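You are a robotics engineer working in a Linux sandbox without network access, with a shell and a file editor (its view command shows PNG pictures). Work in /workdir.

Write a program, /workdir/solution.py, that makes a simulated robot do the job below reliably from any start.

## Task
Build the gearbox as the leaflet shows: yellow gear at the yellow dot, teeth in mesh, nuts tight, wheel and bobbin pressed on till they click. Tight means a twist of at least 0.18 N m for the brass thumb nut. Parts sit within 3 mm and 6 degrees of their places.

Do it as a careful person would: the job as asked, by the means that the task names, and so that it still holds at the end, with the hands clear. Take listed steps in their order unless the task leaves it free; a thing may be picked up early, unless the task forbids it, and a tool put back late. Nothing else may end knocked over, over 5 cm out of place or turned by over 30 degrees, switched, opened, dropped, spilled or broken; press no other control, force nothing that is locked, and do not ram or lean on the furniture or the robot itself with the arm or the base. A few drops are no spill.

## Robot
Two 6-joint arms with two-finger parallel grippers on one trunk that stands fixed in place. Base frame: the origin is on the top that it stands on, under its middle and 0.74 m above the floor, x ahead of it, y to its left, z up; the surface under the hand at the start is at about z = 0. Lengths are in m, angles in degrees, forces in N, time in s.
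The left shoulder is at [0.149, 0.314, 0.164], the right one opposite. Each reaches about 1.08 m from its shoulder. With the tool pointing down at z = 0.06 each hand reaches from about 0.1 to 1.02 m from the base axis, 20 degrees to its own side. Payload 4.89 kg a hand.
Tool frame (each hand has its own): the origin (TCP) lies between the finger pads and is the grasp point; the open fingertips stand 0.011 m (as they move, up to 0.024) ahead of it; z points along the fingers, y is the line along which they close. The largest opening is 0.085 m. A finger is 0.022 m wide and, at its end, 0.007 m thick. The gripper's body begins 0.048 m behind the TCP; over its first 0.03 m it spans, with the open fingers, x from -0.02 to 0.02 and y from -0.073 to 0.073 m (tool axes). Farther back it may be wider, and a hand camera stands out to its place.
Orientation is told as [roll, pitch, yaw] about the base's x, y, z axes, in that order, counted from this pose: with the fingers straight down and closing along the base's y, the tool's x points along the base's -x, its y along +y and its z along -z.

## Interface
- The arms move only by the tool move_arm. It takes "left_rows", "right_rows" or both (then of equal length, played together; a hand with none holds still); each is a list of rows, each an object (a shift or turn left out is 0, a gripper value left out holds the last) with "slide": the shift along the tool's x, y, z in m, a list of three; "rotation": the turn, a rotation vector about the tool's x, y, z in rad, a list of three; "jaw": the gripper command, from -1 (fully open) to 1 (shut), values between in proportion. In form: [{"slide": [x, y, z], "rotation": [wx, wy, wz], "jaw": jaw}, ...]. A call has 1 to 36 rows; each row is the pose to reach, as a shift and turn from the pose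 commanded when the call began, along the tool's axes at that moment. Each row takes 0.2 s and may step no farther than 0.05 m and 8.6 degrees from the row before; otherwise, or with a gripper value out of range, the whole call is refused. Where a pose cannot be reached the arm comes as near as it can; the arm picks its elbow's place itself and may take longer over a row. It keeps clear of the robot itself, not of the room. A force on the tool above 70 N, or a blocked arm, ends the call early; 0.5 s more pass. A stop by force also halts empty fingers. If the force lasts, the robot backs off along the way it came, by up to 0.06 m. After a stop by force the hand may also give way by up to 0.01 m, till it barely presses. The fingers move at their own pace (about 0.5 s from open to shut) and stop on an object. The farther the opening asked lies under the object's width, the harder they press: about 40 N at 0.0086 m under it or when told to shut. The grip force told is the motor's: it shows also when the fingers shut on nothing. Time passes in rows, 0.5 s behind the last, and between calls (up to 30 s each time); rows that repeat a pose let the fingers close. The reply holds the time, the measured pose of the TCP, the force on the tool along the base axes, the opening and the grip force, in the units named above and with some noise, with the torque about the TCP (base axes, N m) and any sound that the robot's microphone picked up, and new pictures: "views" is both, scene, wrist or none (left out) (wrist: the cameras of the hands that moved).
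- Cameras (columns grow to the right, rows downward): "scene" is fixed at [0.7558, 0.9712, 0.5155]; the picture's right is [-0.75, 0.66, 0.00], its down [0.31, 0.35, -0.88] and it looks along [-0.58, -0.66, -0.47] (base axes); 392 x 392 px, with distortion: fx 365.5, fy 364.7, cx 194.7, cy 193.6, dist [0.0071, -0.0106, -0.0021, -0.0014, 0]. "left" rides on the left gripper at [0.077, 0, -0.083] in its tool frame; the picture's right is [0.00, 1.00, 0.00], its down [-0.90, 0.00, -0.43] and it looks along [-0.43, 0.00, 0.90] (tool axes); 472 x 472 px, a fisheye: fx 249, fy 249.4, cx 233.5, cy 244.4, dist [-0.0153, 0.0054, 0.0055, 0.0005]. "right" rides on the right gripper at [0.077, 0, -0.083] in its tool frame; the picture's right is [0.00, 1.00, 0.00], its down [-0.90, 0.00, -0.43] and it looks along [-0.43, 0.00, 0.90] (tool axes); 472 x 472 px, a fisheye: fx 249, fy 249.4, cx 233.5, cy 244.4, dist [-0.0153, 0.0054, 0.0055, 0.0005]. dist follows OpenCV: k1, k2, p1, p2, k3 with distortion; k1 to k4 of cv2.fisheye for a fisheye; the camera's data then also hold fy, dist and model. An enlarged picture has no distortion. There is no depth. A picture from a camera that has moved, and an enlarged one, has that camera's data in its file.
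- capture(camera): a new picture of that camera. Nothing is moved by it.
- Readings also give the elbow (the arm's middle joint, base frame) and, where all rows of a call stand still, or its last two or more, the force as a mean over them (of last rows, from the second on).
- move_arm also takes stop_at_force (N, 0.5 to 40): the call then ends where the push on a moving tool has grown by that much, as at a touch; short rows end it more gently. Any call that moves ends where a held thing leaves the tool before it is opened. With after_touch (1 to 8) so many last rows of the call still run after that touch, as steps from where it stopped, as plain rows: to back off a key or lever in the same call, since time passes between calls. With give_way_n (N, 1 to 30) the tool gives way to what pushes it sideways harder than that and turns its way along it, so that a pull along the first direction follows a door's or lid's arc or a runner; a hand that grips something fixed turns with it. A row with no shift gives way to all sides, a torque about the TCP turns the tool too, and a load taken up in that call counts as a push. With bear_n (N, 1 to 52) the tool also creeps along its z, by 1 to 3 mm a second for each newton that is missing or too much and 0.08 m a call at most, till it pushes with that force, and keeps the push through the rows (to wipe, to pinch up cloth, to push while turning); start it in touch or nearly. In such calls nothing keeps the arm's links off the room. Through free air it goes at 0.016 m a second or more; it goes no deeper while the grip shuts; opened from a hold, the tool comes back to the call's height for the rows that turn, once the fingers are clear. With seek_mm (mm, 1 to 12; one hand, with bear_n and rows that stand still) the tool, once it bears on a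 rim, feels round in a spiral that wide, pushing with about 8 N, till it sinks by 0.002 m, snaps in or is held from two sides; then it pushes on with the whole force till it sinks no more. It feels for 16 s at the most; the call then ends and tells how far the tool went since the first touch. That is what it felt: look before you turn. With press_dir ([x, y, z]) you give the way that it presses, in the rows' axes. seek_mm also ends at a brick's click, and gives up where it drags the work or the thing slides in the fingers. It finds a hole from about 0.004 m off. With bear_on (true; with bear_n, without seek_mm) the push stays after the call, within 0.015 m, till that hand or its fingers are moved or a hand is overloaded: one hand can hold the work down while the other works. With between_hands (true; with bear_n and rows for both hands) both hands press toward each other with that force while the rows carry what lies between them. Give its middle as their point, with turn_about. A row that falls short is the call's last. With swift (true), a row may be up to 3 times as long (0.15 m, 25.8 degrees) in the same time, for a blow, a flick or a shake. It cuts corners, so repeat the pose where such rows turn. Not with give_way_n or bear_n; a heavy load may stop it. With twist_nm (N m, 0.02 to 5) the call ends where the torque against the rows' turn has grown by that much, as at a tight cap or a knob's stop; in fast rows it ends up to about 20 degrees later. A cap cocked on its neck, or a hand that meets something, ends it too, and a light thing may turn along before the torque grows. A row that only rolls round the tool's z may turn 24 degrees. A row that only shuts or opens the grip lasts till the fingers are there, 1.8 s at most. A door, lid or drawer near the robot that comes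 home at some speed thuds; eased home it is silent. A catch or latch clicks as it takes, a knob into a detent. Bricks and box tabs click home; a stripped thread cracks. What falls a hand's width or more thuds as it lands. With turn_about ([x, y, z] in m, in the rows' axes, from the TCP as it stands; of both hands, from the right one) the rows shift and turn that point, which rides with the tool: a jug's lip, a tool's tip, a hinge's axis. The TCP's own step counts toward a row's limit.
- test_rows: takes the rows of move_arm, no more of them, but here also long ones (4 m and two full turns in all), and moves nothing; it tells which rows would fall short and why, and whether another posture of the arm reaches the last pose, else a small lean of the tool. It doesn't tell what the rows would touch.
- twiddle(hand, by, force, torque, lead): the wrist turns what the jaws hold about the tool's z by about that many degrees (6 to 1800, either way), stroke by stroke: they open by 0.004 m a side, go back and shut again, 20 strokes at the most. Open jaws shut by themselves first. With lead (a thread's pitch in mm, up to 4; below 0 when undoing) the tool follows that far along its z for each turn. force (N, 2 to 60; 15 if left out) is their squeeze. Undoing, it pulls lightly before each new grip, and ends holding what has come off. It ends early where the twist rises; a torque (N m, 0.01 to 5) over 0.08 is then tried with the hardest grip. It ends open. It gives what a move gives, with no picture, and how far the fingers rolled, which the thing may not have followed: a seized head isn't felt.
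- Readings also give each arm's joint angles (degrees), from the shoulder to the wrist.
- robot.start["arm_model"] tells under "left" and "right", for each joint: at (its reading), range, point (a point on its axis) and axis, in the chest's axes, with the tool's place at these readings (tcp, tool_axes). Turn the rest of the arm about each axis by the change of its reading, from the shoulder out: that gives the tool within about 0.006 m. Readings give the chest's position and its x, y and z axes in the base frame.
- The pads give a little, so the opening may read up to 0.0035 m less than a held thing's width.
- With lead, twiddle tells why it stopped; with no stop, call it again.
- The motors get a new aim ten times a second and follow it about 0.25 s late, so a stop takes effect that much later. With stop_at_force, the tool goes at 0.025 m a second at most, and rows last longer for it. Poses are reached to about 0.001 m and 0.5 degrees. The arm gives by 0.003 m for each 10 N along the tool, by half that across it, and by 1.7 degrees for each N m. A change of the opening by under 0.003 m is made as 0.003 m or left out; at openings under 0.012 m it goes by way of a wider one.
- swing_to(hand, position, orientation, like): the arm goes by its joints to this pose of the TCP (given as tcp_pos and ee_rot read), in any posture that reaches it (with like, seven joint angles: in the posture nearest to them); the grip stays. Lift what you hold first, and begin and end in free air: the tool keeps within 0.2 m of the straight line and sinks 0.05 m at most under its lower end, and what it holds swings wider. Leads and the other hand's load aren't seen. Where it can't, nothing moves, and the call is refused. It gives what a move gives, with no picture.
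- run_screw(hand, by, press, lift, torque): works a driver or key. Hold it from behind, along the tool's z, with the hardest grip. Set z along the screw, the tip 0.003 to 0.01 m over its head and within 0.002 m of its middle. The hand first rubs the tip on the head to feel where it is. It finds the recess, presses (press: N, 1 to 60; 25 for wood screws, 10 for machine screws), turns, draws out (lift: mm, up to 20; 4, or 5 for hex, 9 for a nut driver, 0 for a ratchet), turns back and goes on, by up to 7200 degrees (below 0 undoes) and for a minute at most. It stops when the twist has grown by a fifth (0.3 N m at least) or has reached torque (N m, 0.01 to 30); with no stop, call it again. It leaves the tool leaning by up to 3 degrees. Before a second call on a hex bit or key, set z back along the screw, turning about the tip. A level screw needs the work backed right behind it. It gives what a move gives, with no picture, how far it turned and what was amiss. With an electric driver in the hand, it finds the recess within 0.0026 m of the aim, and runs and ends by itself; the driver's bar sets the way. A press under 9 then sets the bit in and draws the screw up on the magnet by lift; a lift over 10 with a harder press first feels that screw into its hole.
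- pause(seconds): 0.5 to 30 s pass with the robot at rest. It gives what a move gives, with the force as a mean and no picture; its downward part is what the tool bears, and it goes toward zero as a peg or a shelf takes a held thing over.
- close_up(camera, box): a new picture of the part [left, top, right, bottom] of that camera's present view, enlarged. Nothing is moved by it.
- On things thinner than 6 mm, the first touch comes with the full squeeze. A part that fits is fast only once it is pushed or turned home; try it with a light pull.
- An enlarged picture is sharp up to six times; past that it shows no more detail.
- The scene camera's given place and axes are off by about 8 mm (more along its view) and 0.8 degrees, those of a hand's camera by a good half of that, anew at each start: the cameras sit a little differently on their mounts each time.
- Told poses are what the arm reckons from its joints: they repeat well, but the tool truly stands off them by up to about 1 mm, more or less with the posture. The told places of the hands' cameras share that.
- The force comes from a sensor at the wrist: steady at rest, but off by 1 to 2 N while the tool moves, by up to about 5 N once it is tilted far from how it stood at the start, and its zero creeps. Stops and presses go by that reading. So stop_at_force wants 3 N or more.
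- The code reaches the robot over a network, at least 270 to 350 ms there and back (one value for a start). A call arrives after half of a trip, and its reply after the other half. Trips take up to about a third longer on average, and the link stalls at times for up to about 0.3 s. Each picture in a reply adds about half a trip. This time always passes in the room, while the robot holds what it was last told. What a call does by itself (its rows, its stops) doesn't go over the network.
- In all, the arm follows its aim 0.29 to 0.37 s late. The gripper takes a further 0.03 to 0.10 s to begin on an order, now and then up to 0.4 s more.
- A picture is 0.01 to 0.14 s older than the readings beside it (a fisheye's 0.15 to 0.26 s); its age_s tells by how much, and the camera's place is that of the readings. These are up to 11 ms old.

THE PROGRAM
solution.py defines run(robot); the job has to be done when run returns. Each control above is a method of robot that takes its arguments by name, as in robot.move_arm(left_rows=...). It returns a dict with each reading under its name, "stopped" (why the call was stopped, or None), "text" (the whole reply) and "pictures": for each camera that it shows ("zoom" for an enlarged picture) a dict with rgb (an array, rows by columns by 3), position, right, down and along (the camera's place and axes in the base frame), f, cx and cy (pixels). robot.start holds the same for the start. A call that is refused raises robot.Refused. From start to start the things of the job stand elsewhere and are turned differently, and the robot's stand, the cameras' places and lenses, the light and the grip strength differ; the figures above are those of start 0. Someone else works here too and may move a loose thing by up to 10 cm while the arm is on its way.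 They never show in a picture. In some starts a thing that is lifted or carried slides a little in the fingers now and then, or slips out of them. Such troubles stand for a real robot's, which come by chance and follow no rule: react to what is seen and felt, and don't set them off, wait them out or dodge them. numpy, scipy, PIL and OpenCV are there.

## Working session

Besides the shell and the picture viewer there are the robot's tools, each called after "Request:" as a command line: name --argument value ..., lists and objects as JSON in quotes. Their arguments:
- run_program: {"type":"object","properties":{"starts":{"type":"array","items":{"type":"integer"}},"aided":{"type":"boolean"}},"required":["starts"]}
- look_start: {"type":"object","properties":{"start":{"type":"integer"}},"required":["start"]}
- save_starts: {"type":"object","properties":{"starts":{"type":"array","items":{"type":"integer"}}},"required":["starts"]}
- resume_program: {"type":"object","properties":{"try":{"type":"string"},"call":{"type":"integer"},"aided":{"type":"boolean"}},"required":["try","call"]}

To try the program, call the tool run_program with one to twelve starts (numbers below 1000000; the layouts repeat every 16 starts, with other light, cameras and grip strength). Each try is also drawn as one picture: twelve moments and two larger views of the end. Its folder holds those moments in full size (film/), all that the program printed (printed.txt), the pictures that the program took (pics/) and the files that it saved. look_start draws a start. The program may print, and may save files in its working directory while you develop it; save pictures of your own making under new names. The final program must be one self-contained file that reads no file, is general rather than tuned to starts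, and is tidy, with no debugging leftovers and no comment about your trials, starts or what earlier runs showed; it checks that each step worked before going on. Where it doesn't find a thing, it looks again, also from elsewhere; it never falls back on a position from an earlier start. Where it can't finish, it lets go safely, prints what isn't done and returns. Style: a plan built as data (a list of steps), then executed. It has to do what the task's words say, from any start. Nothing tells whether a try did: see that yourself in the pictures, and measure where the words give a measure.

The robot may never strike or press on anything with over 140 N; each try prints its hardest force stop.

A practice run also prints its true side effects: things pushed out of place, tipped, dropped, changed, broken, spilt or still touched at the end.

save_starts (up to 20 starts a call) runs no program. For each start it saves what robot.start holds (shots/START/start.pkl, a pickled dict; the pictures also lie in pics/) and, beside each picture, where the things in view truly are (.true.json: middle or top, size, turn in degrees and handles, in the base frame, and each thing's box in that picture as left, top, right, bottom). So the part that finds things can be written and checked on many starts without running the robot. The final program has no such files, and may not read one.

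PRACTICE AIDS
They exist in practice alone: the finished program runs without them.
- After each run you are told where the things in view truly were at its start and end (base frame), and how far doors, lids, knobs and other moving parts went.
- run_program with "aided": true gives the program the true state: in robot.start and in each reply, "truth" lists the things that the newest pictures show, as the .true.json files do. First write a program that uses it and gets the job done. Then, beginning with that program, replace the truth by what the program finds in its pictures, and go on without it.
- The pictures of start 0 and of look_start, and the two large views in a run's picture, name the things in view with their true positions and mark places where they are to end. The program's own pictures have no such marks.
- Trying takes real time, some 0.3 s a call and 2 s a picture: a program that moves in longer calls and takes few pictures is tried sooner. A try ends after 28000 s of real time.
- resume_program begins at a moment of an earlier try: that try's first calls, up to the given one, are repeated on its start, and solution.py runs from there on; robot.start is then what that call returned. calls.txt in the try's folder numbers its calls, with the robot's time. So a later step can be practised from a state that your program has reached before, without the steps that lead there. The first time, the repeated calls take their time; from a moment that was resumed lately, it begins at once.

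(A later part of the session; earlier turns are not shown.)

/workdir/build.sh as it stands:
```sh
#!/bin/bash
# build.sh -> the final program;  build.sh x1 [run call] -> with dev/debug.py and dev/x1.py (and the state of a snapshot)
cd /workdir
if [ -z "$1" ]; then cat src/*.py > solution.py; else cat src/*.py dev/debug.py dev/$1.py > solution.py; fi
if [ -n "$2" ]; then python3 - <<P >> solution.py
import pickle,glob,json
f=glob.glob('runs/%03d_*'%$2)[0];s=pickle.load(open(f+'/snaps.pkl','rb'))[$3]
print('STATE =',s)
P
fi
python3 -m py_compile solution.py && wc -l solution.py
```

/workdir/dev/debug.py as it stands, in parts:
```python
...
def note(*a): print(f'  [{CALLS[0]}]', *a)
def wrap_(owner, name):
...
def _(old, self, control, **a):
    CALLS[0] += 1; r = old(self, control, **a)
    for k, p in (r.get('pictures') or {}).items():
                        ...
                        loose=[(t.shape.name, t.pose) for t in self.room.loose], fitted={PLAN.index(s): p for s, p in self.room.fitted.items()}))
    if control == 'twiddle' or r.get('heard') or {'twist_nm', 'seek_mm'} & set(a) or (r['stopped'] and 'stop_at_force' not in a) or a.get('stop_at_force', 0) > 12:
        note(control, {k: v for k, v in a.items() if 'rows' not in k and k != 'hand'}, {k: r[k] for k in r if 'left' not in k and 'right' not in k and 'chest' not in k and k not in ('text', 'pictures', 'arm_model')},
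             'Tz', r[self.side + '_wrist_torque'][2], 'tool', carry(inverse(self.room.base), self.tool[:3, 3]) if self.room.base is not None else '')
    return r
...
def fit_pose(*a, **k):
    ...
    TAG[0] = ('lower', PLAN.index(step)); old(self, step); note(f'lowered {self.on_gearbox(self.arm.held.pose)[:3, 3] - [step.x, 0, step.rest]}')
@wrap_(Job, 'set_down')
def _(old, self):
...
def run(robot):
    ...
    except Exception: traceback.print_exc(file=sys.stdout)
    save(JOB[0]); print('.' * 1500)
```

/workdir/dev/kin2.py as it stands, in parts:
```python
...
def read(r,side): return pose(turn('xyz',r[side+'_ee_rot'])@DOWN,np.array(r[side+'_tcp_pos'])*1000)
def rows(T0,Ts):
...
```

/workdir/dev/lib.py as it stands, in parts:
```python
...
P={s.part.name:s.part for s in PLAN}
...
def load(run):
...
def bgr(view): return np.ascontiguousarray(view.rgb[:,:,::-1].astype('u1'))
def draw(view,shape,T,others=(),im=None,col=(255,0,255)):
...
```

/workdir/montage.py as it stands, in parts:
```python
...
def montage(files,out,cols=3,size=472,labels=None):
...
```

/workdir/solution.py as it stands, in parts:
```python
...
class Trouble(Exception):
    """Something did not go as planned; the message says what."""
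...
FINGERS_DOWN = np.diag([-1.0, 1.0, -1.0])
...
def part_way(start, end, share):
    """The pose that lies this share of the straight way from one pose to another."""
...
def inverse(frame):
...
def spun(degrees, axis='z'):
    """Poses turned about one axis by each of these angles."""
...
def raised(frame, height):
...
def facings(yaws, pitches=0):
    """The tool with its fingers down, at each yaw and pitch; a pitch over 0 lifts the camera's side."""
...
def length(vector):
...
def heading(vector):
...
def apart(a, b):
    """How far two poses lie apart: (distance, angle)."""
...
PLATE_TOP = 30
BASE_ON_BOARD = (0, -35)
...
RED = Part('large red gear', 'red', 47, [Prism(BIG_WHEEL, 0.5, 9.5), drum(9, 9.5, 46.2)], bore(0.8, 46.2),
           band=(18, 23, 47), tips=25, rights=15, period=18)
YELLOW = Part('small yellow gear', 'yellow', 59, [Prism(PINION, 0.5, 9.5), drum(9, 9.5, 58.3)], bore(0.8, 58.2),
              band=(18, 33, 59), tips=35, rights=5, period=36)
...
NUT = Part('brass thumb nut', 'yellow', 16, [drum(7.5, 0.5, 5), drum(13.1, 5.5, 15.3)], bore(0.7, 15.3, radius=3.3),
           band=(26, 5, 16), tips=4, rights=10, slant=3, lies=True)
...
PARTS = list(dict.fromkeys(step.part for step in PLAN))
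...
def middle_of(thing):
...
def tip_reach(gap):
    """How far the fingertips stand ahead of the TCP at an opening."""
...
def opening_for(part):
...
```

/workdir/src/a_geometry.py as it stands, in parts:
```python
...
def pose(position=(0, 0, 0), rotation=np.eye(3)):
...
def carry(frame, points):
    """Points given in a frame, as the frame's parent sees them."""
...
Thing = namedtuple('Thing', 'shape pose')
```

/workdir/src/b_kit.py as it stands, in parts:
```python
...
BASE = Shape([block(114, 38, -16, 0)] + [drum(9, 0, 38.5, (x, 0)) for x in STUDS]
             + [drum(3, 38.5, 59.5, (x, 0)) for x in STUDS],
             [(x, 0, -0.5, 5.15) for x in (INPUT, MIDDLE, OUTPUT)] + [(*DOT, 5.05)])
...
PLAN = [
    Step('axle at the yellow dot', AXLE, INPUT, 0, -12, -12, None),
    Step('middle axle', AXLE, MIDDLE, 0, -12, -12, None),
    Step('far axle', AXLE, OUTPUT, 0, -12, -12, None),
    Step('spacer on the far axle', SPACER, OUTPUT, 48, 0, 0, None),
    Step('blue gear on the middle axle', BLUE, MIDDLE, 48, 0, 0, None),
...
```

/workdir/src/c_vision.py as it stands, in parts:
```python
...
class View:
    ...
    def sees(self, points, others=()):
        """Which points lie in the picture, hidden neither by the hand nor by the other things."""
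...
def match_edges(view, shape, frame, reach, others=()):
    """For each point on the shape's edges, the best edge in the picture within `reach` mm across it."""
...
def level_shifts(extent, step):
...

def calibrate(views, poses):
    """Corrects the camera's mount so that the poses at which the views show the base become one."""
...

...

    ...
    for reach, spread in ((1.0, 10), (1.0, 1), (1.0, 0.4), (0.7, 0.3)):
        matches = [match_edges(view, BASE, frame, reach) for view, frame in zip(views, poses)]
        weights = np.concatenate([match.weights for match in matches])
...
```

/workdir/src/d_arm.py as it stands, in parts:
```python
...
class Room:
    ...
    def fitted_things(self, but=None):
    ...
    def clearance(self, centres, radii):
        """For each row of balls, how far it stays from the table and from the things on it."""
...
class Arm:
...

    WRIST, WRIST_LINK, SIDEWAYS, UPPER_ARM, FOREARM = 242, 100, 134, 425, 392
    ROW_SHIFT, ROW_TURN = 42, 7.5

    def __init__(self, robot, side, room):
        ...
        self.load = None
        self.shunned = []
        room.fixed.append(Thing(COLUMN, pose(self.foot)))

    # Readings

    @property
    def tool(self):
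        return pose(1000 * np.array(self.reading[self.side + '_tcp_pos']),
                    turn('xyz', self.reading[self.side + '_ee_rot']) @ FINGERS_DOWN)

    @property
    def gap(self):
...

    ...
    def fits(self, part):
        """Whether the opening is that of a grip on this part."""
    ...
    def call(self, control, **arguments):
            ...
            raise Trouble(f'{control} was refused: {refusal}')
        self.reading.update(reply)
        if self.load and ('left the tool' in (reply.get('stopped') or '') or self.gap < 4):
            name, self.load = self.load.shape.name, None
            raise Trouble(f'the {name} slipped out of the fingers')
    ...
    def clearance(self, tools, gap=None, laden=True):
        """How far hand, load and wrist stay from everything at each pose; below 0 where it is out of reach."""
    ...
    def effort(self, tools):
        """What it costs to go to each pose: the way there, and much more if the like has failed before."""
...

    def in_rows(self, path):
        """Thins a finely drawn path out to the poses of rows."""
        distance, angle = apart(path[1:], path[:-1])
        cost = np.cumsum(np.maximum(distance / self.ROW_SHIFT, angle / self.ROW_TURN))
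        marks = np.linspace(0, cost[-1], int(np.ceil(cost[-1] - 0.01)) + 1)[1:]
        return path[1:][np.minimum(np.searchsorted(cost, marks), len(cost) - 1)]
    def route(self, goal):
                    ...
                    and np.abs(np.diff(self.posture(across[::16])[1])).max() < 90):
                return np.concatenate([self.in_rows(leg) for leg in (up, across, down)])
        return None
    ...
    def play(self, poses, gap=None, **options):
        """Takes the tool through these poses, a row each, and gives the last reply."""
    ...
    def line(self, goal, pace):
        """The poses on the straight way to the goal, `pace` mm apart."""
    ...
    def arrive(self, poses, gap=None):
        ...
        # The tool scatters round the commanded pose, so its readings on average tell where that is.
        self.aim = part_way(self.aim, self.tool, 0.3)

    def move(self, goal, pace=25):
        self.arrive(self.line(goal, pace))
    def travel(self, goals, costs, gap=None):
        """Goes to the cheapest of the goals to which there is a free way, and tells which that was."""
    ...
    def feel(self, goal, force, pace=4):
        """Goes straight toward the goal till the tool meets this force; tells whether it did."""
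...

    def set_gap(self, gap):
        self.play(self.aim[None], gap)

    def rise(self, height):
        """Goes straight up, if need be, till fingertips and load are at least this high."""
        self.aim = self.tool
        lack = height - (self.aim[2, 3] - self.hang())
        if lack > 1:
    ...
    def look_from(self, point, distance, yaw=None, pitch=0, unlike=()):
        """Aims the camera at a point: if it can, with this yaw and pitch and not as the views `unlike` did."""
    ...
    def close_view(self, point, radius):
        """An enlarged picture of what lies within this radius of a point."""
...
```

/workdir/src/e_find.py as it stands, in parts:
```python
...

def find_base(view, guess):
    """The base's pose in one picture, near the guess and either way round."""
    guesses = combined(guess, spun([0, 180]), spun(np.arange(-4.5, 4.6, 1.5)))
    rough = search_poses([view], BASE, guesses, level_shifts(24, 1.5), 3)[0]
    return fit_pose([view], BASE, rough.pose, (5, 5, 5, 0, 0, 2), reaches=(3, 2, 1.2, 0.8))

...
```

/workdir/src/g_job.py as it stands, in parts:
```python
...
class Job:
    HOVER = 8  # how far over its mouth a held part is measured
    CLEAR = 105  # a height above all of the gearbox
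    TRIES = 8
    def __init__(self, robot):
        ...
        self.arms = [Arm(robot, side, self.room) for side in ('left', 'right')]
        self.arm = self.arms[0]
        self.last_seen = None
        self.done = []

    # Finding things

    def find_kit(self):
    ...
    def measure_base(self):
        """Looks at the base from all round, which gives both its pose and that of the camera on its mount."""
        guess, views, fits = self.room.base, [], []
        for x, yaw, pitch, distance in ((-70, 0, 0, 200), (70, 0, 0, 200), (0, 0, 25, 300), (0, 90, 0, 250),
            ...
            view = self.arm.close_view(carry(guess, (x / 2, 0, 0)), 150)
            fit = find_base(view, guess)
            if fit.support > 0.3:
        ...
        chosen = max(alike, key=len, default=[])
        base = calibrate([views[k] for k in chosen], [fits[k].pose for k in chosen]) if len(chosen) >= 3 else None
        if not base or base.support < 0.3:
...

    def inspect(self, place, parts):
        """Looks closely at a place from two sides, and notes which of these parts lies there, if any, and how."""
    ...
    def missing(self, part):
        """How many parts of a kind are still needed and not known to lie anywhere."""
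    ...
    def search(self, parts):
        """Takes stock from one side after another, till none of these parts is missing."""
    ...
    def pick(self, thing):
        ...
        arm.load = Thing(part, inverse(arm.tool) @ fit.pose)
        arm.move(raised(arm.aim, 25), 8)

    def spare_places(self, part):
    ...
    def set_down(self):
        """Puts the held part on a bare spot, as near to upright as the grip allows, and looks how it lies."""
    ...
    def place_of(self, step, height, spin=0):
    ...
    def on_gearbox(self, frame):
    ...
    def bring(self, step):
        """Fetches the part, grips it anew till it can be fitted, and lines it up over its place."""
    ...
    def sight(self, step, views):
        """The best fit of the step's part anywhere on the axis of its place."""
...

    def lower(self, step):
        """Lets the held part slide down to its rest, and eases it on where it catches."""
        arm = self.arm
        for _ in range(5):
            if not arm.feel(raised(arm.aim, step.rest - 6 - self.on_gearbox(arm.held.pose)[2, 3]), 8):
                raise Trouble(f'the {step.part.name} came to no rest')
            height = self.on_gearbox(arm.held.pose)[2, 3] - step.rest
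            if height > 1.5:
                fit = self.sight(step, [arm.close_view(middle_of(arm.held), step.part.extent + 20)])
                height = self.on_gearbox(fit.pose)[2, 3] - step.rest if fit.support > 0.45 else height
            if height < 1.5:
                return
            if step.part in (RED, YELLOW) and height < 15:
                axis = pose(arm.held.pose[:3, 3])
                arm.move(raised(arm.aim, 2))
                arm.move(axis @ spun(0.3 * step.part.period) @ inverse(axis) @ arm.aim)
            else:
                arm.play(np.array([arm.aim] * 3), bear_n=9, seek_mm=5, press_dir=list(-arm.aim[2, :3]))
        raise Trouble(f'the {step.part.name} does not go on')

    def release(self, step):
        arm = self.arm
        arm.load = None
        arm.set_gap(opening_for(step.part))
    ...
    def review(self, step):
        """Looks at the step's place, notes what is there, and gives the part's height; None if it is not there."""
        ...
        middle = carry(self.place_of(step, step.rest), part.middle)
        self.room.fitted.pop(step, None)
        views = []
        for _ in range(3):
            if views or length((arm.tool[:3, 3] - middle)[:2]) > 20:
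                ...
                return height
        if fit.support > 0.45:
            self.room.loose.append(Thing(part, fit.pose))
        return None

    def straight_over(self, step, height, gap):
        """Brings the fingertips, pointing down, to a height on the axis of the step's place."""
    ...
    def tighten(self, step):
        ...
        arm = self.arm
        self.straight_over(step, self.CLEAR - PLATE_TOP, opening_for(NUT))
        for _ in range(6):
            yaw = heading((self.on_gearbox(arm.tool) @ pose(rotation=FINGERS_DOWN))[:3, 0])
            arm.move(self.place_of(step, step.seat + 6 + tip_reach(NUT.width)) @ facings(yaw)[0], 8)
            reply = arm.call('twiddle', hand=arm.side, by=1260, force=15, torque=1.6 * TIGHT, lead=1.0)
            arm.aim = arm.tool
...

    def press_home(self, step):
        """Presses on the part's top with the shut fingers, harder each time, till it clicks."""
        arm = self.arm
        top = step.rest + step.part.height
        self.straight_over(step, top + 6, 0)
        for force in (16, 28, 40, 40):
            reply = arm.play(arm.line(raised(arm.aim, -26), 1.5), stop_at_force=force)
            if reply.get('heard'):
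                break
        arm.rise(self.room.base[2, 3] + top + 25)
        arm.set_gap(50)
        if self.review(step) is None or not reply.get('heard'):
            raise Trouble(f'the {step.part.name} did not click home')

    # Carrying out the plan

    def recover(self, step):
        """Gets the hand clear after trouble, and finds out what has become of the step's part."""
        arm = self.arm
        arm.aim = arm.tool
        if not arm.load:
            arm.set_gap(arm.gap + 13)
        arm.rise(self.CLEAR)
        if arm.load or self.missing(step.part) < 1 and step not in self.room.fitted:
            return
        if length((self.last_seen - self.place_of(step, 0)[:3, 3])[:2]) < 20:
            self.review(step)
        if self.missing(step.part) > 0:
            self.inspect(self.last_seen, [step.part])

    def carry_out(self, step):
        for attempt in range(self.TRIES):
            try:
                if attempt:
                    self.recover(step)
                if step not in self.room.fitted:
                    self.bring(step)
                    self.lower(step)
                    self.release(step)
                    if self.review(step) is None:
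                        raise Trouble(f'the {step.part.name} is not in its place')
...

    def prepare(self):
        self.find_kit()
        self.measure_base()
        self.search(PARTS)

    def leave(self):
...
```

```bash
cd /workdir; cat > show.sh <<'E'
#!/bin/bash
for r in "$@"; do d=$(ls -d /workdir/runs/$(printf %03d $r)_*); echo "== $d"; grep -v '^\.\.\.' $d/printed.txt | sed 's/stopped in row \([0-9]*\) ([a-z]* hand)/row \1/; s/; the commanded pose[^"'"'"']*\('"'"'s line, as far along as the tool got\)\?//; s/the force on the tool changed by as much as was asked/force/; s/  */ /g' | cut -c1-330; done
E
chmod +x show.sh; ./show.sh 16
```

```text
== /workdir/runs/016_start8
nut tight at the yellow dot (snap 235, t 621)
 [238] twiddle {'by': 1260, 'force': 15, 'torque': 0.288, 'lead': 1.0} {'stopped': 'the twist at the wrist rose to the torque asked for', 'time': 637.7, 'fingers rolled': 8.0, 'strokes': 2} Tz -0.02 tool [-100. 0.3 77. ]
 [240] move_arm {'twist_nm': 0.23399999999999999} {'stopped': 'row 4: the torque grew by the amount asked', 'time': 640.5} Tz 0.02 tool [-100. 0.3 77.2]
 [243] sight [ 0.1 0.2 -0.3] spin -0 support 0.78
bobbin clicked onto the red gear (snap 243, t 643)
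 [248] picked green bobbin slant 0 tool 0 middle [-0.4 -0.5 9.7] gap 36.8
 [250] in hand: shift [0.1 0.7 0.2] turn [-0. 0.2 0. ] [0.57]
 [252] lowered [0.3 0.7 0.3]
 [255] sight [0.2 0.3 1.3] spin -0 support 0.69
 [257] move_arm {'stop_at_force': 16} {'stopped': "row 13: force", 'time': 672.0} Tz 0.0 tool [ 37.4 0.4 100.8]
 [258] move_arm {'stop_at_force': 28} {'stopped': "row 9: force", 'time': 674.7, 'heard': 'snap'} Tz 0.0 tool [37.5 0.2 99.5]
 [261] sight [ 1. -0.1 11.3] spin 0 support 0.38
 [263] sight [ 0.6 0.2 11.8] spin 0 support 0.33
 [265] sight [0.1 0.3 4.9] spin 0 support 0.20
bobbin clicked onto the red gear: the green bobbin did not click home
 [267] sight [0.2 0.3 3.3] spin 0 support 0.20
 [269] sight [1.4 0.5 7. ] spin 0 support 0.37
 [271] sight [ 2.7 -0.1 5.3] spin 0 support 0.57
 [276] picked green bobbin slant 0 tool 0 middle [ 0. -0.2 9.7] gap 36.4
bobbin clicked onto the red gear: a move did not arrive (it fell short)
bobbin clicked onto the red gear: a move did not arrive (it fell short)
 [281] in hand: shift [-7.1 0.4 18.1] turn [ -0.6 -23.5 0.1] [0.35, 0.37, 0.25, 0.53, 0.44]
 [284] sight [-0.1 -0.1 11.4] spin 0 support 0.11
 [285] move_arm {'bear_n': 9, 'seek_mm': 5, 'press_dir': [np.float64(-0.3826834323650897), np.float64(0.016123921100474503), np.float64(0.9237388211835741)]} {'stopped': 'row 3: it sank and bears again, or is held from two sides', 'time': 730.1} Tz 0.04 tool [32.4 8.4 95. ]
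 [287] sight [-0.9 -0.6 14.6] spin 0 support 0.23
 [288] move_arm {'bear_n': 9, 'seek_mm': 5, 'press_dir': [np.float64(-0.35184164840470183), np.float64(0.00653487527338284), np.float64(0.9360367246283792)]} {'stopped': None, 'time': 749.6} Tz 0.03 tool [31. 4.8 90.4]
 [289] lowered [-0.5 -1.3 -2.3]
 [292] sight [0.1 0.2 8.3] spin -0 support 0.23
 [294] sight [-0.2 1.1 4.8] spin -0 support 0.34
 [297] sight [-0.5 1.2 4.5] spin 0 support 0.30
bobbin clicked onto the red gear: the green bobbin is not in its place
 [299] sight [-0.1 0.8 -0.6] spin 0 support 0.15
 [301] sight [ 0.1 0. 11.9] spin 0 support 0.17
 [303] sight [-1.6 -0.4 -2.9] spin -0 support 0.42
 [307] inspect [ 295. -310.] green bobbin -> green bobbin [ 293.5 -304.8 94.1] tilt 2 [0.66, 0.44]
 [312] picked green bobbin slant 0 tool 2 middle [-0.1 -0.1 9.6] gap 36.0
 [314] in hand: shift [-0.3 0.2 0. ] turn [ 0.2 -1.5 -0. ] [0.68]
 [317] sight [ 0.1 -0.4 5.2] spin -0 support 0.63
 [318] move_arm {'bear_n': 9, 'seek_mm': 5, 'press_dir': [np.float64(-0.02268733357278136), np.float64(0.0034897529540917436), np.float64(0.9997365185486011)]} {'stopped': None, 'time': 820.3} Tz -0.01 tool [36.4 5.1 78.3]
 [320] sight [0.7 1.5 0.3] spin -0 support 0.36
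 [321] move_arm {'bear_n': 9, 'seek_mm': 5, 'press_dir': [np.float64(-0.027921638723568877), np.float64(0.0017446478886187985), np.float64(0.9996085925474705)]} {'stopped': None, 'time': 839.8} Tz 0.02 tool [32.7 1.9 74.1]
 [322] lowered [-4.8 2.3 -0.5]
 [325] sight [-0.9 -0.5 -4.8] spin -0 support 0.34
 [327] sight [-0.8 -0. -2.9] spin 0 support 0.24
 [329] sight [-0.3 0.2 -2.4] spin -0 support 0.21
bobbin clicked onto the red gear: the green bobbin is not in its place
 [332] sight [-0.1 0.4 -3.1] spin -0 support 0.16
 [334] sight [ 0.4 0.7 12.8] spin 0 support 0.20
 [336] sight [-0.3 0.3 2.5] spin 0 support 0.16
 [340] inspect [ 295. -309.] green bobbin -> green bobbin [ 293.2 -304.7 94.3] tilt 2 [0.64, 0.39]
 [345] picked green bobbin slant 0 tool 2 middle [0. 0.5 9.4] gap 37.2
 [347] in hand: shift [-0.7 -0.4 0. ] turn [-0.2 -0.5 0. ] [0.59]
 [350] sight [-0.1 0. 5. ] spin 0 support 0.59
 [351] move_arm {'bear_n': 9, 'seek_mm': 5, 'press_dir': [np.float64(-0.006981260297961552), np.float64(0.0017452858334771758), np.float64(0.999974107655799)]} {'stopped': None, 'time': 911.3} Tz -0.01 tool [32.5 -1.9 73.8]
 [352] lowered [-4.7 -2.2 -0.6]
 [355] sight [0.1 0.6 1.2] spin 0 support 0.20
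 [357] sight [ 0.1 -0.7 -4.3] spin 0 support 0.26
 [359] sight [-0.9 -1.1 -3.6] spin 0 support 0.39
bobbin clicked onto the red gear: the green bobbin is not in its place
 [362] sight [-0.4 -1.5 -7. ] spin -0 support 0.33
 [364] sight [-0.4 -0.7 -3.5] spin 0 support 0.17
 [366] sight [-0.4 -0.6 -3. ] spin 0 support 0.18
 [370] inspect [ 295. -310.] green bobbin -> green bobbin [ 289.7 -307.9 93.8] tilt 2 [0.64, 0.61]
 [375] picked green bobbin slant 0 tool 2 middle [0.1 0.2 9.6] gap 36.0
 [377] in hand: shift [-0.1 -0.1 -0.2] turn [-0.1 -0. 0. ] [0.61]
 [380] sight [ 0.5 -0.3 14.8] spin 0 support 0.51
 [381] move_arm {'bear_n': 9, 'seek_mm': 5, 'press_dir': [np.float64(-0.003490651415223733), np.float64(0.012216926405097308), np.float64(0.9999192777729162)]} {'stopped': 'row 3: it sank and bears again, or is held from two sides', 'time': 970.9} Tz -0.01 tool [38.1 0.4 79.9]
 [383] sight [0.5 0.7 6.4] spin 0 support 0.56
 [384] move_arm {'bear_n': 9, 'seek_mm': 5, 'press_dir': [np.float64(-0.005235963831419579), np.float64(0.008726415877184502), np.float64(0.9999482158335473)]} {'stopped': None, 'time': 989.9} Tz -0.02 tool [42.9 3.3 78. ]
 [386] sight [ 0.1 -0. 7.8] spin 0 support 0.16
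 [387] move_arm {'bear_n': 9, 'seek_mm': 5, 'press_dir': [np.float64(-0.008726535498373933), np.float64(0.013961648702100465), np.float64(0.9998644507850624)]} {'stopped': None, 'time': 1009.1} Tz 0.01 tool [45.2 7.1 79.3]
 [389] sight [ 0.2 0.4 -3.6] spin 0 support 0.13
 [390] move_arm {'bear_n': 9, 'seek_mm': 5, 'press_dir': [np.float64(1.734723475976807e-18), np.float64(0.026176948307873156), np.float64(0.9996573249755574)]} {'stopped': None, 'time': 1028.2} Tz 0.02 tool [51.4 6.4 78.2]
 [392] sight [ 0.4 0.2 13.7] spin 0 support 0.07
 [393] move_arm {'bear_n': 9, 'seek_mm': 5, 'press_dir': [np.float64(-0.0034906514152237304), np.float64(0.015707221617468417), np.float64(0.999870540891048)]} {'stopped': None, 'time': 1047.3} Tz -0.03 tool [55. 2. 78.4]
bobbin clicked onto the red gear: the green bobbin does not go on
 [396] in hand: shift [ 0.2 -0. 0.1] turn [-0.3 -0.2 -0. ] [0.59]
 [399] sight [0.7 0.4 6.8] spin 0 support 0.55
 [400] move_arm {'bear_n': 9, 'seek_mm': 5, 'press_dir': [np.float64(-0.0017453283658983077), np.float64(0.008726522207103675), np.float64(0.9999604000354534)]} {'stopped': None, 'time': 1072.7} Tz -0.02 tool [43.1 -2.6 78.7]
 [402] sight [ 1.3 -0.3 10.4] spin 0 support 0.33
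 [403] move_arm {'bear_n': 9, 'seek_mm': 5, 'press_dir': [np.float64(-0.012217000835247169), np.float64(0.01570614506939631), np.float64(0.9998020113490727)]} {'stopped': None, 'time': 1091.8} Tz -0.01 tool [48.5 -4.9 78.7]
 [405] sight [-0.1 0.5 11.8] spin 0 support 0.22
 [406] move_arm {'bear_n': 9, 'seek_mm': 5, 'press_dir': [np.float64(-0.012217000835247169), np.float64(0.013961138336885733), np.float64(0.9998279009444224)]} {'stopped': None, 'time': 1111.0} Tz 0.0 tool [51.2 -9.1 78.9]
 [408] sight [0.2 0.6 8.9] spin -0 support 0.25
 [409] move_arm {'bear_n': 9, 'seek_mm': 5, 'press_dir': [np.float64(-0.012217000835247169), np.float64(0.013961138336885733), np.float64(0.9998279009444224)]} {'stopped': None, 'time': 1130.2} Tz -0.02 tool [ 53.9 -13.2 78.9]
 [411] sight [ 0.5 -0.9 11.6] spin 0 support 0.10
 [412] move_arm {'bear_n': 9, 'seek_mm': 5, 'press_dir': [np.float64(-0.012217000835247169), np.float64(0.013961138336885733), np.float64(0.9998279009444224)]} {'stopped': None, 'time': 1149.3} Tz -0.02 tool [ 57.2 -17.9 79.2]
bobbin clicked onto the red gear: the green bobbin does not go on
Stopped: gave up after 8 tries
 [413] set down
 [414] move_arm {} {'stopped': 'row 11: the force on the tool passed its limit at 107 N (the readings are from after the stop)', 'time': 1154.5, 'stops so far': '1, the hardest at 107 N'} Tz -0.03 tool [ 244.7 -168.5 66. ]
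Not done: far nut tight, bobbin clicked onto the red gear, hand wheel clicked onto the yellow gear
```

```bash
cd /workdir && cat > dev/v.py <<'E'
# v.py RUN CALL... : the logged pictures with what the program believed drawn in
exec(open('dev/lib.py').read())
d=load(sys.argv[1]);ims=[];lab=[]
for e in d['log']:
    if str(e['n']) in sys.argv[2:]:
        v=e['view'];T=[Thing(BASE,d['base'])]+[Thing(PLAN[i].part,d['base']@p) for i,p in e['fitted'].items()]+[Thing(P[n],p) for n,p in e['loose']]
        if e['load']:T.append(Thing(P[e['load'][0]],e['tool']@e['load'][1]))
        if isinstance(e['tag'],tuple) and e['tag'][0]=='review':
            s=PLAN[e['tag'][1]];T.append(Thing(s.part,d['base']@pose((s.x,0,s.seat))))
        im=bgr(v)
        for t in T:
            if v.sees(carry(t.pose,t.shape.points)).any(): draw(v,t.shape,t.pose,[x for x in T if x is not t],im)
        ims.append(im);lab.append(e['n'])
montage(ims,'pics/a.png',min(len(ims),3),420,lab)
E
rm -f pics/a.png; python3 dev/v.py 16 255 261 263 265 267 271
```

```text
(no output)
```

View /workdir/pics/a.png

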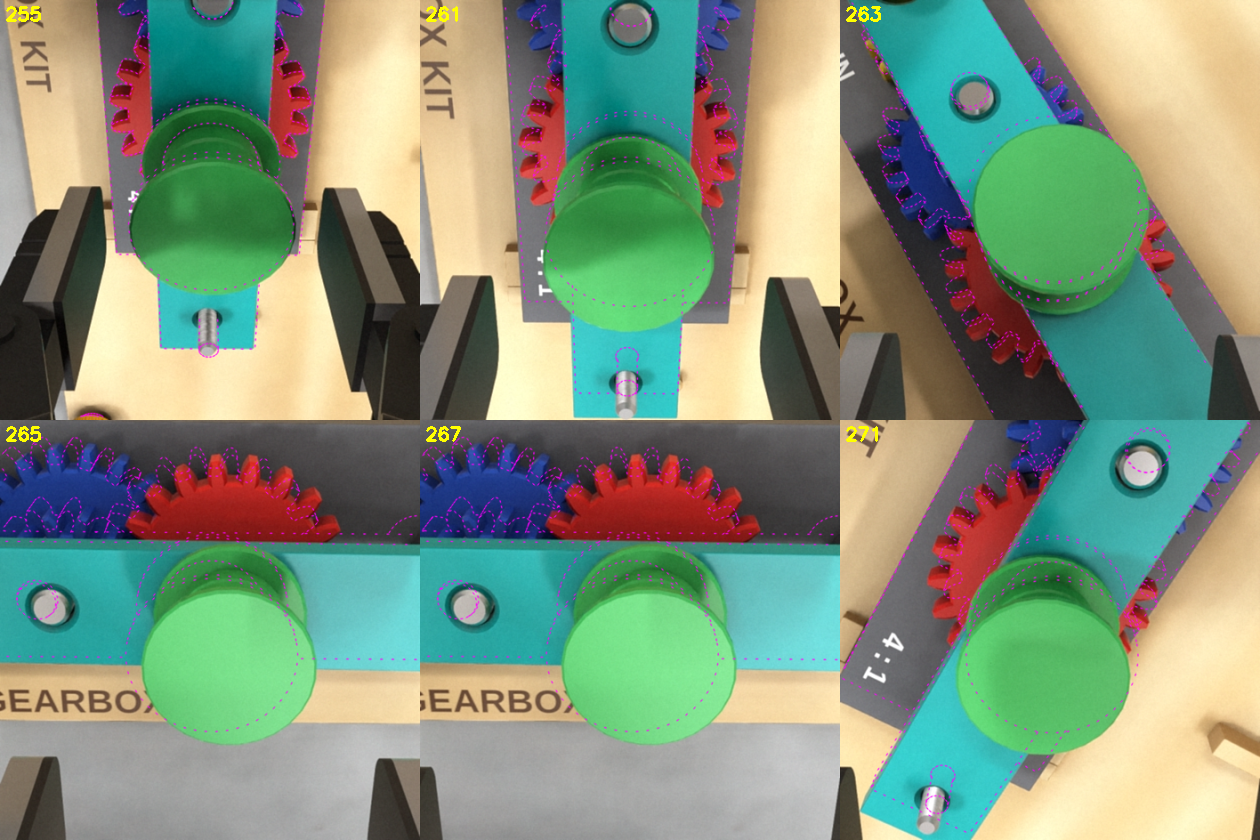

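```bash
cd /workdir && python3 - <<'E'
p='src/d_arm.py';s=open(p).read()
s=s.replace('''        self.shunned = []
''','''        self.shunned = []
        self.clicks = 0
        self.tare = self.upward_force
''').replace('''    @property
    def held(self):''','''    @property
    def upward_force(self):
        return self.reading[self.side + '_force'][2]

    @property
    def held(self):''').replace('''        self.reading.update(reply)
        if self.load''','''        self.reading.update(reply)
        self.clicks += any(sound in str(reply.get('heard')) for sound in ('snap', 'click'))
        if self.load''').replace('''        self.aim = part_way(self.aim, self.tool, 0.3)
''','''        self.aim = part_way(self.aim, self.tool, 0.3)
        self.tare = self.upward_force
''').replace('''    def rise(self, height):
        """Goes straight up, if need be, till fingertips and load are at least this high."""
        self.aim = self.tool
''','''    def weigh(self):
        """Lifts the load a little; if more than a loose part comes along, puts it back."""
        start = self.aim
        self.play(raised(start, np.array([2, 4, 4, 4])))
        if self.tare - self.upward_force > 3.5:
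            self.play(self.line(start, 2))
            name, self.load = self.load.shape.name, None
            raise Trouble(f'the {name} does not come free')

    def rise(self, height):
        """Goes straight up, if need be, till fingertips and load are at least this high."""
        self.aim = self.tool
        if self.load:
            self.weigh()
''').replace('''    def in_rows(self, path):
        """Thins a finely drawn path out to the poses of rows."""
        distance, angle = apart(path[1:], path[:-1])
        cost = np.cumsum(np.maximum(distance / self.ROW_SHIFT, angle / self.ROW_TURN))
''','''    def in_rows(self, path, pace):
        """Thins a finely drawn path out to the poses of rows."""
        distance, angle = apart(path[1:], path[:-1])
        cost = np.cumsum(np.maximum(distance / pace, angle / self.ROW_TURN))
''').replace("return np.concatenate([self.in_rows(leg) for leg in (up, across, down)])","return np.concatenate([self.in_rows(up, 30), self.in_rows(across, 42), self.in_rows(down, 20)])").replace("ROW_SHIFT, ROW_TURN = 42, 7.5","ROW_TURN = 7.5")
open(p,'w').write(s)

p='src/e_find.py';s=open(p).read()
s=s.replace("def find_base(view, guess):","def find_base(view, guess, others):").replace("level_shifts(24, 1.5), 3)[0]","level_shifts(24, 1.5), 3, others)[0]").replace("(5, 5, 5, 0, 0, 2), reaches=","(5, 5, 5, 0, 0, 2), others, reaches=")
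open(p,'w').write(s)
p='src/c_vision.py';s=open(p).read()
s=s.replace("def calibrate(views, poses):","def calibrate(views, poses, others):").replace("match_edges(view, BASE, frame, reach)","match_edges(view, BASE, frame, reach, others)")
open(p,'w').write(s)

p='src/g_job.py';s=open(p).read()
s=s.replace("HOVER = 8 ","HOVER = 12 ").replace("CLEAR = 105","CLEAR = 122")
s=s.replace("guess, views, fits = self.room.base, [], []","guess, others, views, fits = self.room.base, self.room.fitted_things(), [], []").replace("find_base(view, guess)","find_base(view, guess, others)")
a=s.index("        base = calibrate(");b=s.index("    def inspect(")
s=s[:a]+'''        if len(chosen) < 3:
            raise Trouble('the base was not found')
        base = calibrate([views[k] for k in chosen], [fits[k].pose for k in chosen], others)
        if base.support < 0.3:
            raise Trouble('the base could not be measured')
        self.room.base = base.pose

    def check_base(self):
        """Measures the base anew if it is no longer where it was."""
        base, others = self.room.base, self.room.fitted_things()
        self.arm.look_from(base[:3, 3], 230, heading(base[:3, 0]) + 90)
        fit = fit_pose([self.arm.close_view(base[:3, 3], 140)], BASE, base, (2, 2, 0, 0, 0, 0.5), others)
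        if fit.support < 0.35 or apart(fit.pose, base)[0] > 1.2:
            self.measure_base()

'''+s[b:]
s=s.replace('''        arm.move(raised(arm.aim, 25), 8)
''','''        arm.weigh()
        arm.move(raised(arm.aim, 20), 10)
''')
a=s.index("    def lower(self");b=s.index("    def release(")
s=s[:a]+'''    def lower(self, step):
        """Lets the held part slide down to its rest, and eases it on where it catches."""
        arm, part, sought = self.arm, step.part, False
        for _ in range(5):
            if not arm.feel(raised(arm.aim, step.rest - 6 - self.on_gearbox(arm.held.pose)[2, 3]), 8):
                raise Trouble(f'the {part.name} came to no rest')
            height = self.on_gearbox(arm.held.pose)[2, 3]
            if not step.seat - 1.5 < height < step.rest + 1.5:
                fit = self.sight(step, [arm.close_view(middle_of(arm.held), part.extent + 20)])
                height = self.on_gearbox(fit.pose)[2, 3] if fit.support > 0.45 else height
            if step.seat - 1.5 < height < step.rest + 1.5:
                return
            if part in (RED, YELLOW) and step.rest < height < step.rest + 15:
                axis = pose(arm.held.pose[:3, 3])
                arm.move(raised(arm.aim, 2))
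                arm.move(axis @ spun(0.3 * part.period) @ inverse(axis) @ arm.aim)
            elif sought or height < step.rest or not arm.seek():
                break
            else:
                sought = True
        raise Trouble(f'the {part.name} does not go on')

'''+s[b:]
s=s.replace('''        arm = self.arm
        tools = self.place_of(step, height + tip_reach(gap)) @ facings(np.arange(0, 360, 15))
        arm.travel(tools, np.where(arm.clearance(tools, gap) > 0.5, arm.effort(tools), np.inf), gap)
''','''        arm = self.arm
        arm.rise(self.CLEAR)
        arm.set_gap(gap)
        tools = self.place_of(step, height + tip_reach(gap)) @ facings(np.arange(0, 360, 15))
        arm.travel(tools, np.where(arm.clearance(tools) > 0.5, arm.effort(tools), np.inf))
''').replace("self.straight_over(step, self.CLEAR - PLATE_TOP, opening_for(NUT))","self.straight_over(step, step.rest + NUT.height + 10, opening_for(NUT))")
a=s.index("    def press_home(");b=s.index("    def prepare(")
s=s[:a]+'''    def press_home(self, step):
        """Presses on the part's top with the shut fingers, harder each time, till it clicks."""
        arm = self.arm
        if not arm.clicks:
            self.straight_over(step, step.rest + step.part.height + 10, 0)
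            for force in (16, 28, 40):
                if not arm.clicks:
                    arm.feel(self.place_of(step, step.seat + step.part.height + 6) @ facings(self.tool_yaw())[0], force, 1.5)
            if not arm.clicks:
                arm.play(np.array([arm.aim] * 10), bear_n=50)
            arm.rise(self.CLEAR)
            arm.set_gap(opening_for(step.part))
        if not arm.clicks:
            raise Trouble(f'the {step.part.name} did not click')
        if self.review(step) is None:
            raise Trouble(f'the {step.part.name} is not in its place')

    # Carrying out the plan

    def recover(self, step, regrip):
        """Gets the hand clear after trouble, and finds out what has become of the step's part."""
        arm = self.arm
        arm.aim = arm.tool
        if not arm.load:
            arm.set_gap(max(arm.gap + 10, 40))
        arm.rise(self.CLEAR)
        if arm.load and regrip:
            self.set_down()
        if arm.load:
            return
        self.check_base()
        if length((self.last_seen - self.place_of(step, 0)[:3, 3])[:2]) < 20:
            self.review(step)
        if self.missing(step.part) > 0:
            self.inspect(self.last_seen, [step.part])

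    def carry_out(self, step):
        self.arm.clicks, self.last_seen = 0, self.place_of(step, 0)[:3, 3]
        for attempt in range(self.TRIES):
            try:
                if attempt:
                    self.recover(step, regrip=attempt % 2 == 0)
                if step not in self.room.fitted:
                    if self.arm.clicks and step.finish == 'press_home':
                        raise Trouble(f'the {step.part.name} clicked but is not seen in its place')
                    self.bring(step)
                    self.lower(step)
                    self.release(step)
                    if self.review(step) is None:
                        raise Trouble(f'the {step.part.name} is not in its place')
                if step.finish:
                    getattr(self, step.finish)(step)
                self.done.append(step)
                return
            except Trouble as trouble:
                print(f'{step.label}: {trouble}')
        raise Trouble(f'gave up after {self.TRIES} tries')

'''+s[b:]
s=s.replace('''        self.measure_base()
        self.search(PARTS)
''','''        guess = self.room.base
        self.measure_base()
        end_for_end = spun(180 * (apart(self.room.base, guess)[1] > 90))
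        self.room.board = self.room.base @ end_for_end @ pose(-np.array([*BASE_ON_BOARD, PLATE_TOP]))
        self.search(PARTS)
''')
s=s.replace('''            yaw = heading((self.on_gearbox(arm.tool) @ pose(rotation=FINGERS_DOWN))[:3, 0])
            arm.move(self.place_of(step, step.seat + 6 + tip_reach(NUT.width)) @ facings(yaw)[0], 8)
''','''            arm.move(self.on_axis(step, step.seat + 6 + tip_reach(NUT.width)), 8)
''').replace("arm.feel(self.place_of(step, step.seat + step.part.height + 6) @ facings(self.tool_yaw())[0], force, 1.5)","arm.feel(self.on_axis(step, step.seat + step.part.height + 6), force, 1.5)")
s=s.replace('''    def straight_over(''','''    def on_axis(self, step, height):
        """The tool, turned as it is now, pointing down at a height on the axis of the step's place."""
        return self.place_of(step, height) @ facings(heading(-self.on_gearbox(self.arm.tool)[:3, 0]))[0]

    def straight_over(''')
open(p,'w').write(s)
p='src/d_arm.py';s=open(p).read()
s=s.replace('''    def set_gap(self''','''    def seek(self):
        """Bears down and feels round in a spiral; tells whether the load sank in."""
        start, down = self.tool, [float(-part) for part in self.aim[2, :3]]
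        self.play(np.array([self.aim] * 3), bear_n=9, seek_mm=5, press_dir=down)
        return self.tool[2, 3] < start[2, 3] - 4

    def set_gap(self''')
open(p,'w').write(s)
p='dev/debug.py';s=open(p).read()
s=s.replace("note(control, {k: v for k, v in a.items() if 'rows' not in k and k != 'hand'}","note(control, {k: v for k, v in a.items() if 'rows' not in k and k not in ('hand', 'press_dir', 'lead', 'force')}").replace("'Tz', r[self.side + '_wrist_torque'][2],","'gap', round(self.gap, 1),").replace("print('.' * 1500)","print('-' * 1500)")
s=s.replace("@wrap_(Job, 'set_down')",'''@wrap_(Arm, 'weigh')
def _(old, self):
    old(self)
    if abs(self.tare - self.upward_force) > 1.5: note('weight', round(self.tare - self.upward_force, 1))
@wrap_(Job, 'set_down')''')
open(p,'w').write(s)
E
sed -i "s/grep -v '^\\\\.\\\\.\\\\.'/grep -v '^---'/" show.sh; cat show.sh | head -3 | cut -c1-150; ./build.sh x0; python3 -m pyflakes solution.py 2>&1 | head
```

```text
#!/bin/bash
for r in "$@"; do d=$(ls -d /workdir/runs/$(printf %03d $r)_*); echo "== $d"; grep -v '^---' $d/printed.txt | sed 's/stopped in row \([0-9]*\) ([a-z]*
1679 solution.py
python3.13: No module named pyflakes
```

```bash
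cd /workdir && python3 - <<'E'
p='src/g_job.py';s=open(p).read()
s=s.replace('''        self.room.fitted.pop(step, None)
        views = []
''','''        self.room.loose = [thing for thing in self.room.loose
                           if thing.shape is not part or length((middle_of(thing) - middle)[:2]) > 8]
        self.room.fitted[step] = pose((step.x, 0, step.rest))
        views = []
''').replace('''        if fit.support > 0.45:
            self.room.loose.append(Thing(part, fit.pose))
''','''        del self.room.fitted[step]
        if fit.support > 0.45:
            self.room.loose.append(Thing(part, fit.pose))
''').replace('''        if fit.support < 0.35 or apart(fit.pose, base)[0] > 1.2:
            self.measure_base()
''','''        moved = fit.support < 0.35 or apart(fit.pose, base)[0] > 1.2
        if moved:
            self.measure_base()
        return moved
''').replace('"""Measures the base anew if it is no longer where it was."""','"""Measures the base anew if it is no longer where it was, and tells whether that was so."""').replace("def check_base","def follow_base").replace('''        self.check_base()
        if length((self.last_seen - self.place_of(step, 0)[:3, 3])[:2]) < 20:
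            self.review(step)
''','''        off_place = length((np.array([self.last_seen, arm.tool[:3, 3]]) - self.place_of(step, 0)[:3, 3])[:, :2])
        if off_place.min() < 30:
            self.review(step)
            if step not in self.room.fitted and self.follow_base():
                self.review(step)
''')
open(p,'w').write(s)
E
./build.sh x0
```

```text
1686 solution.py
```

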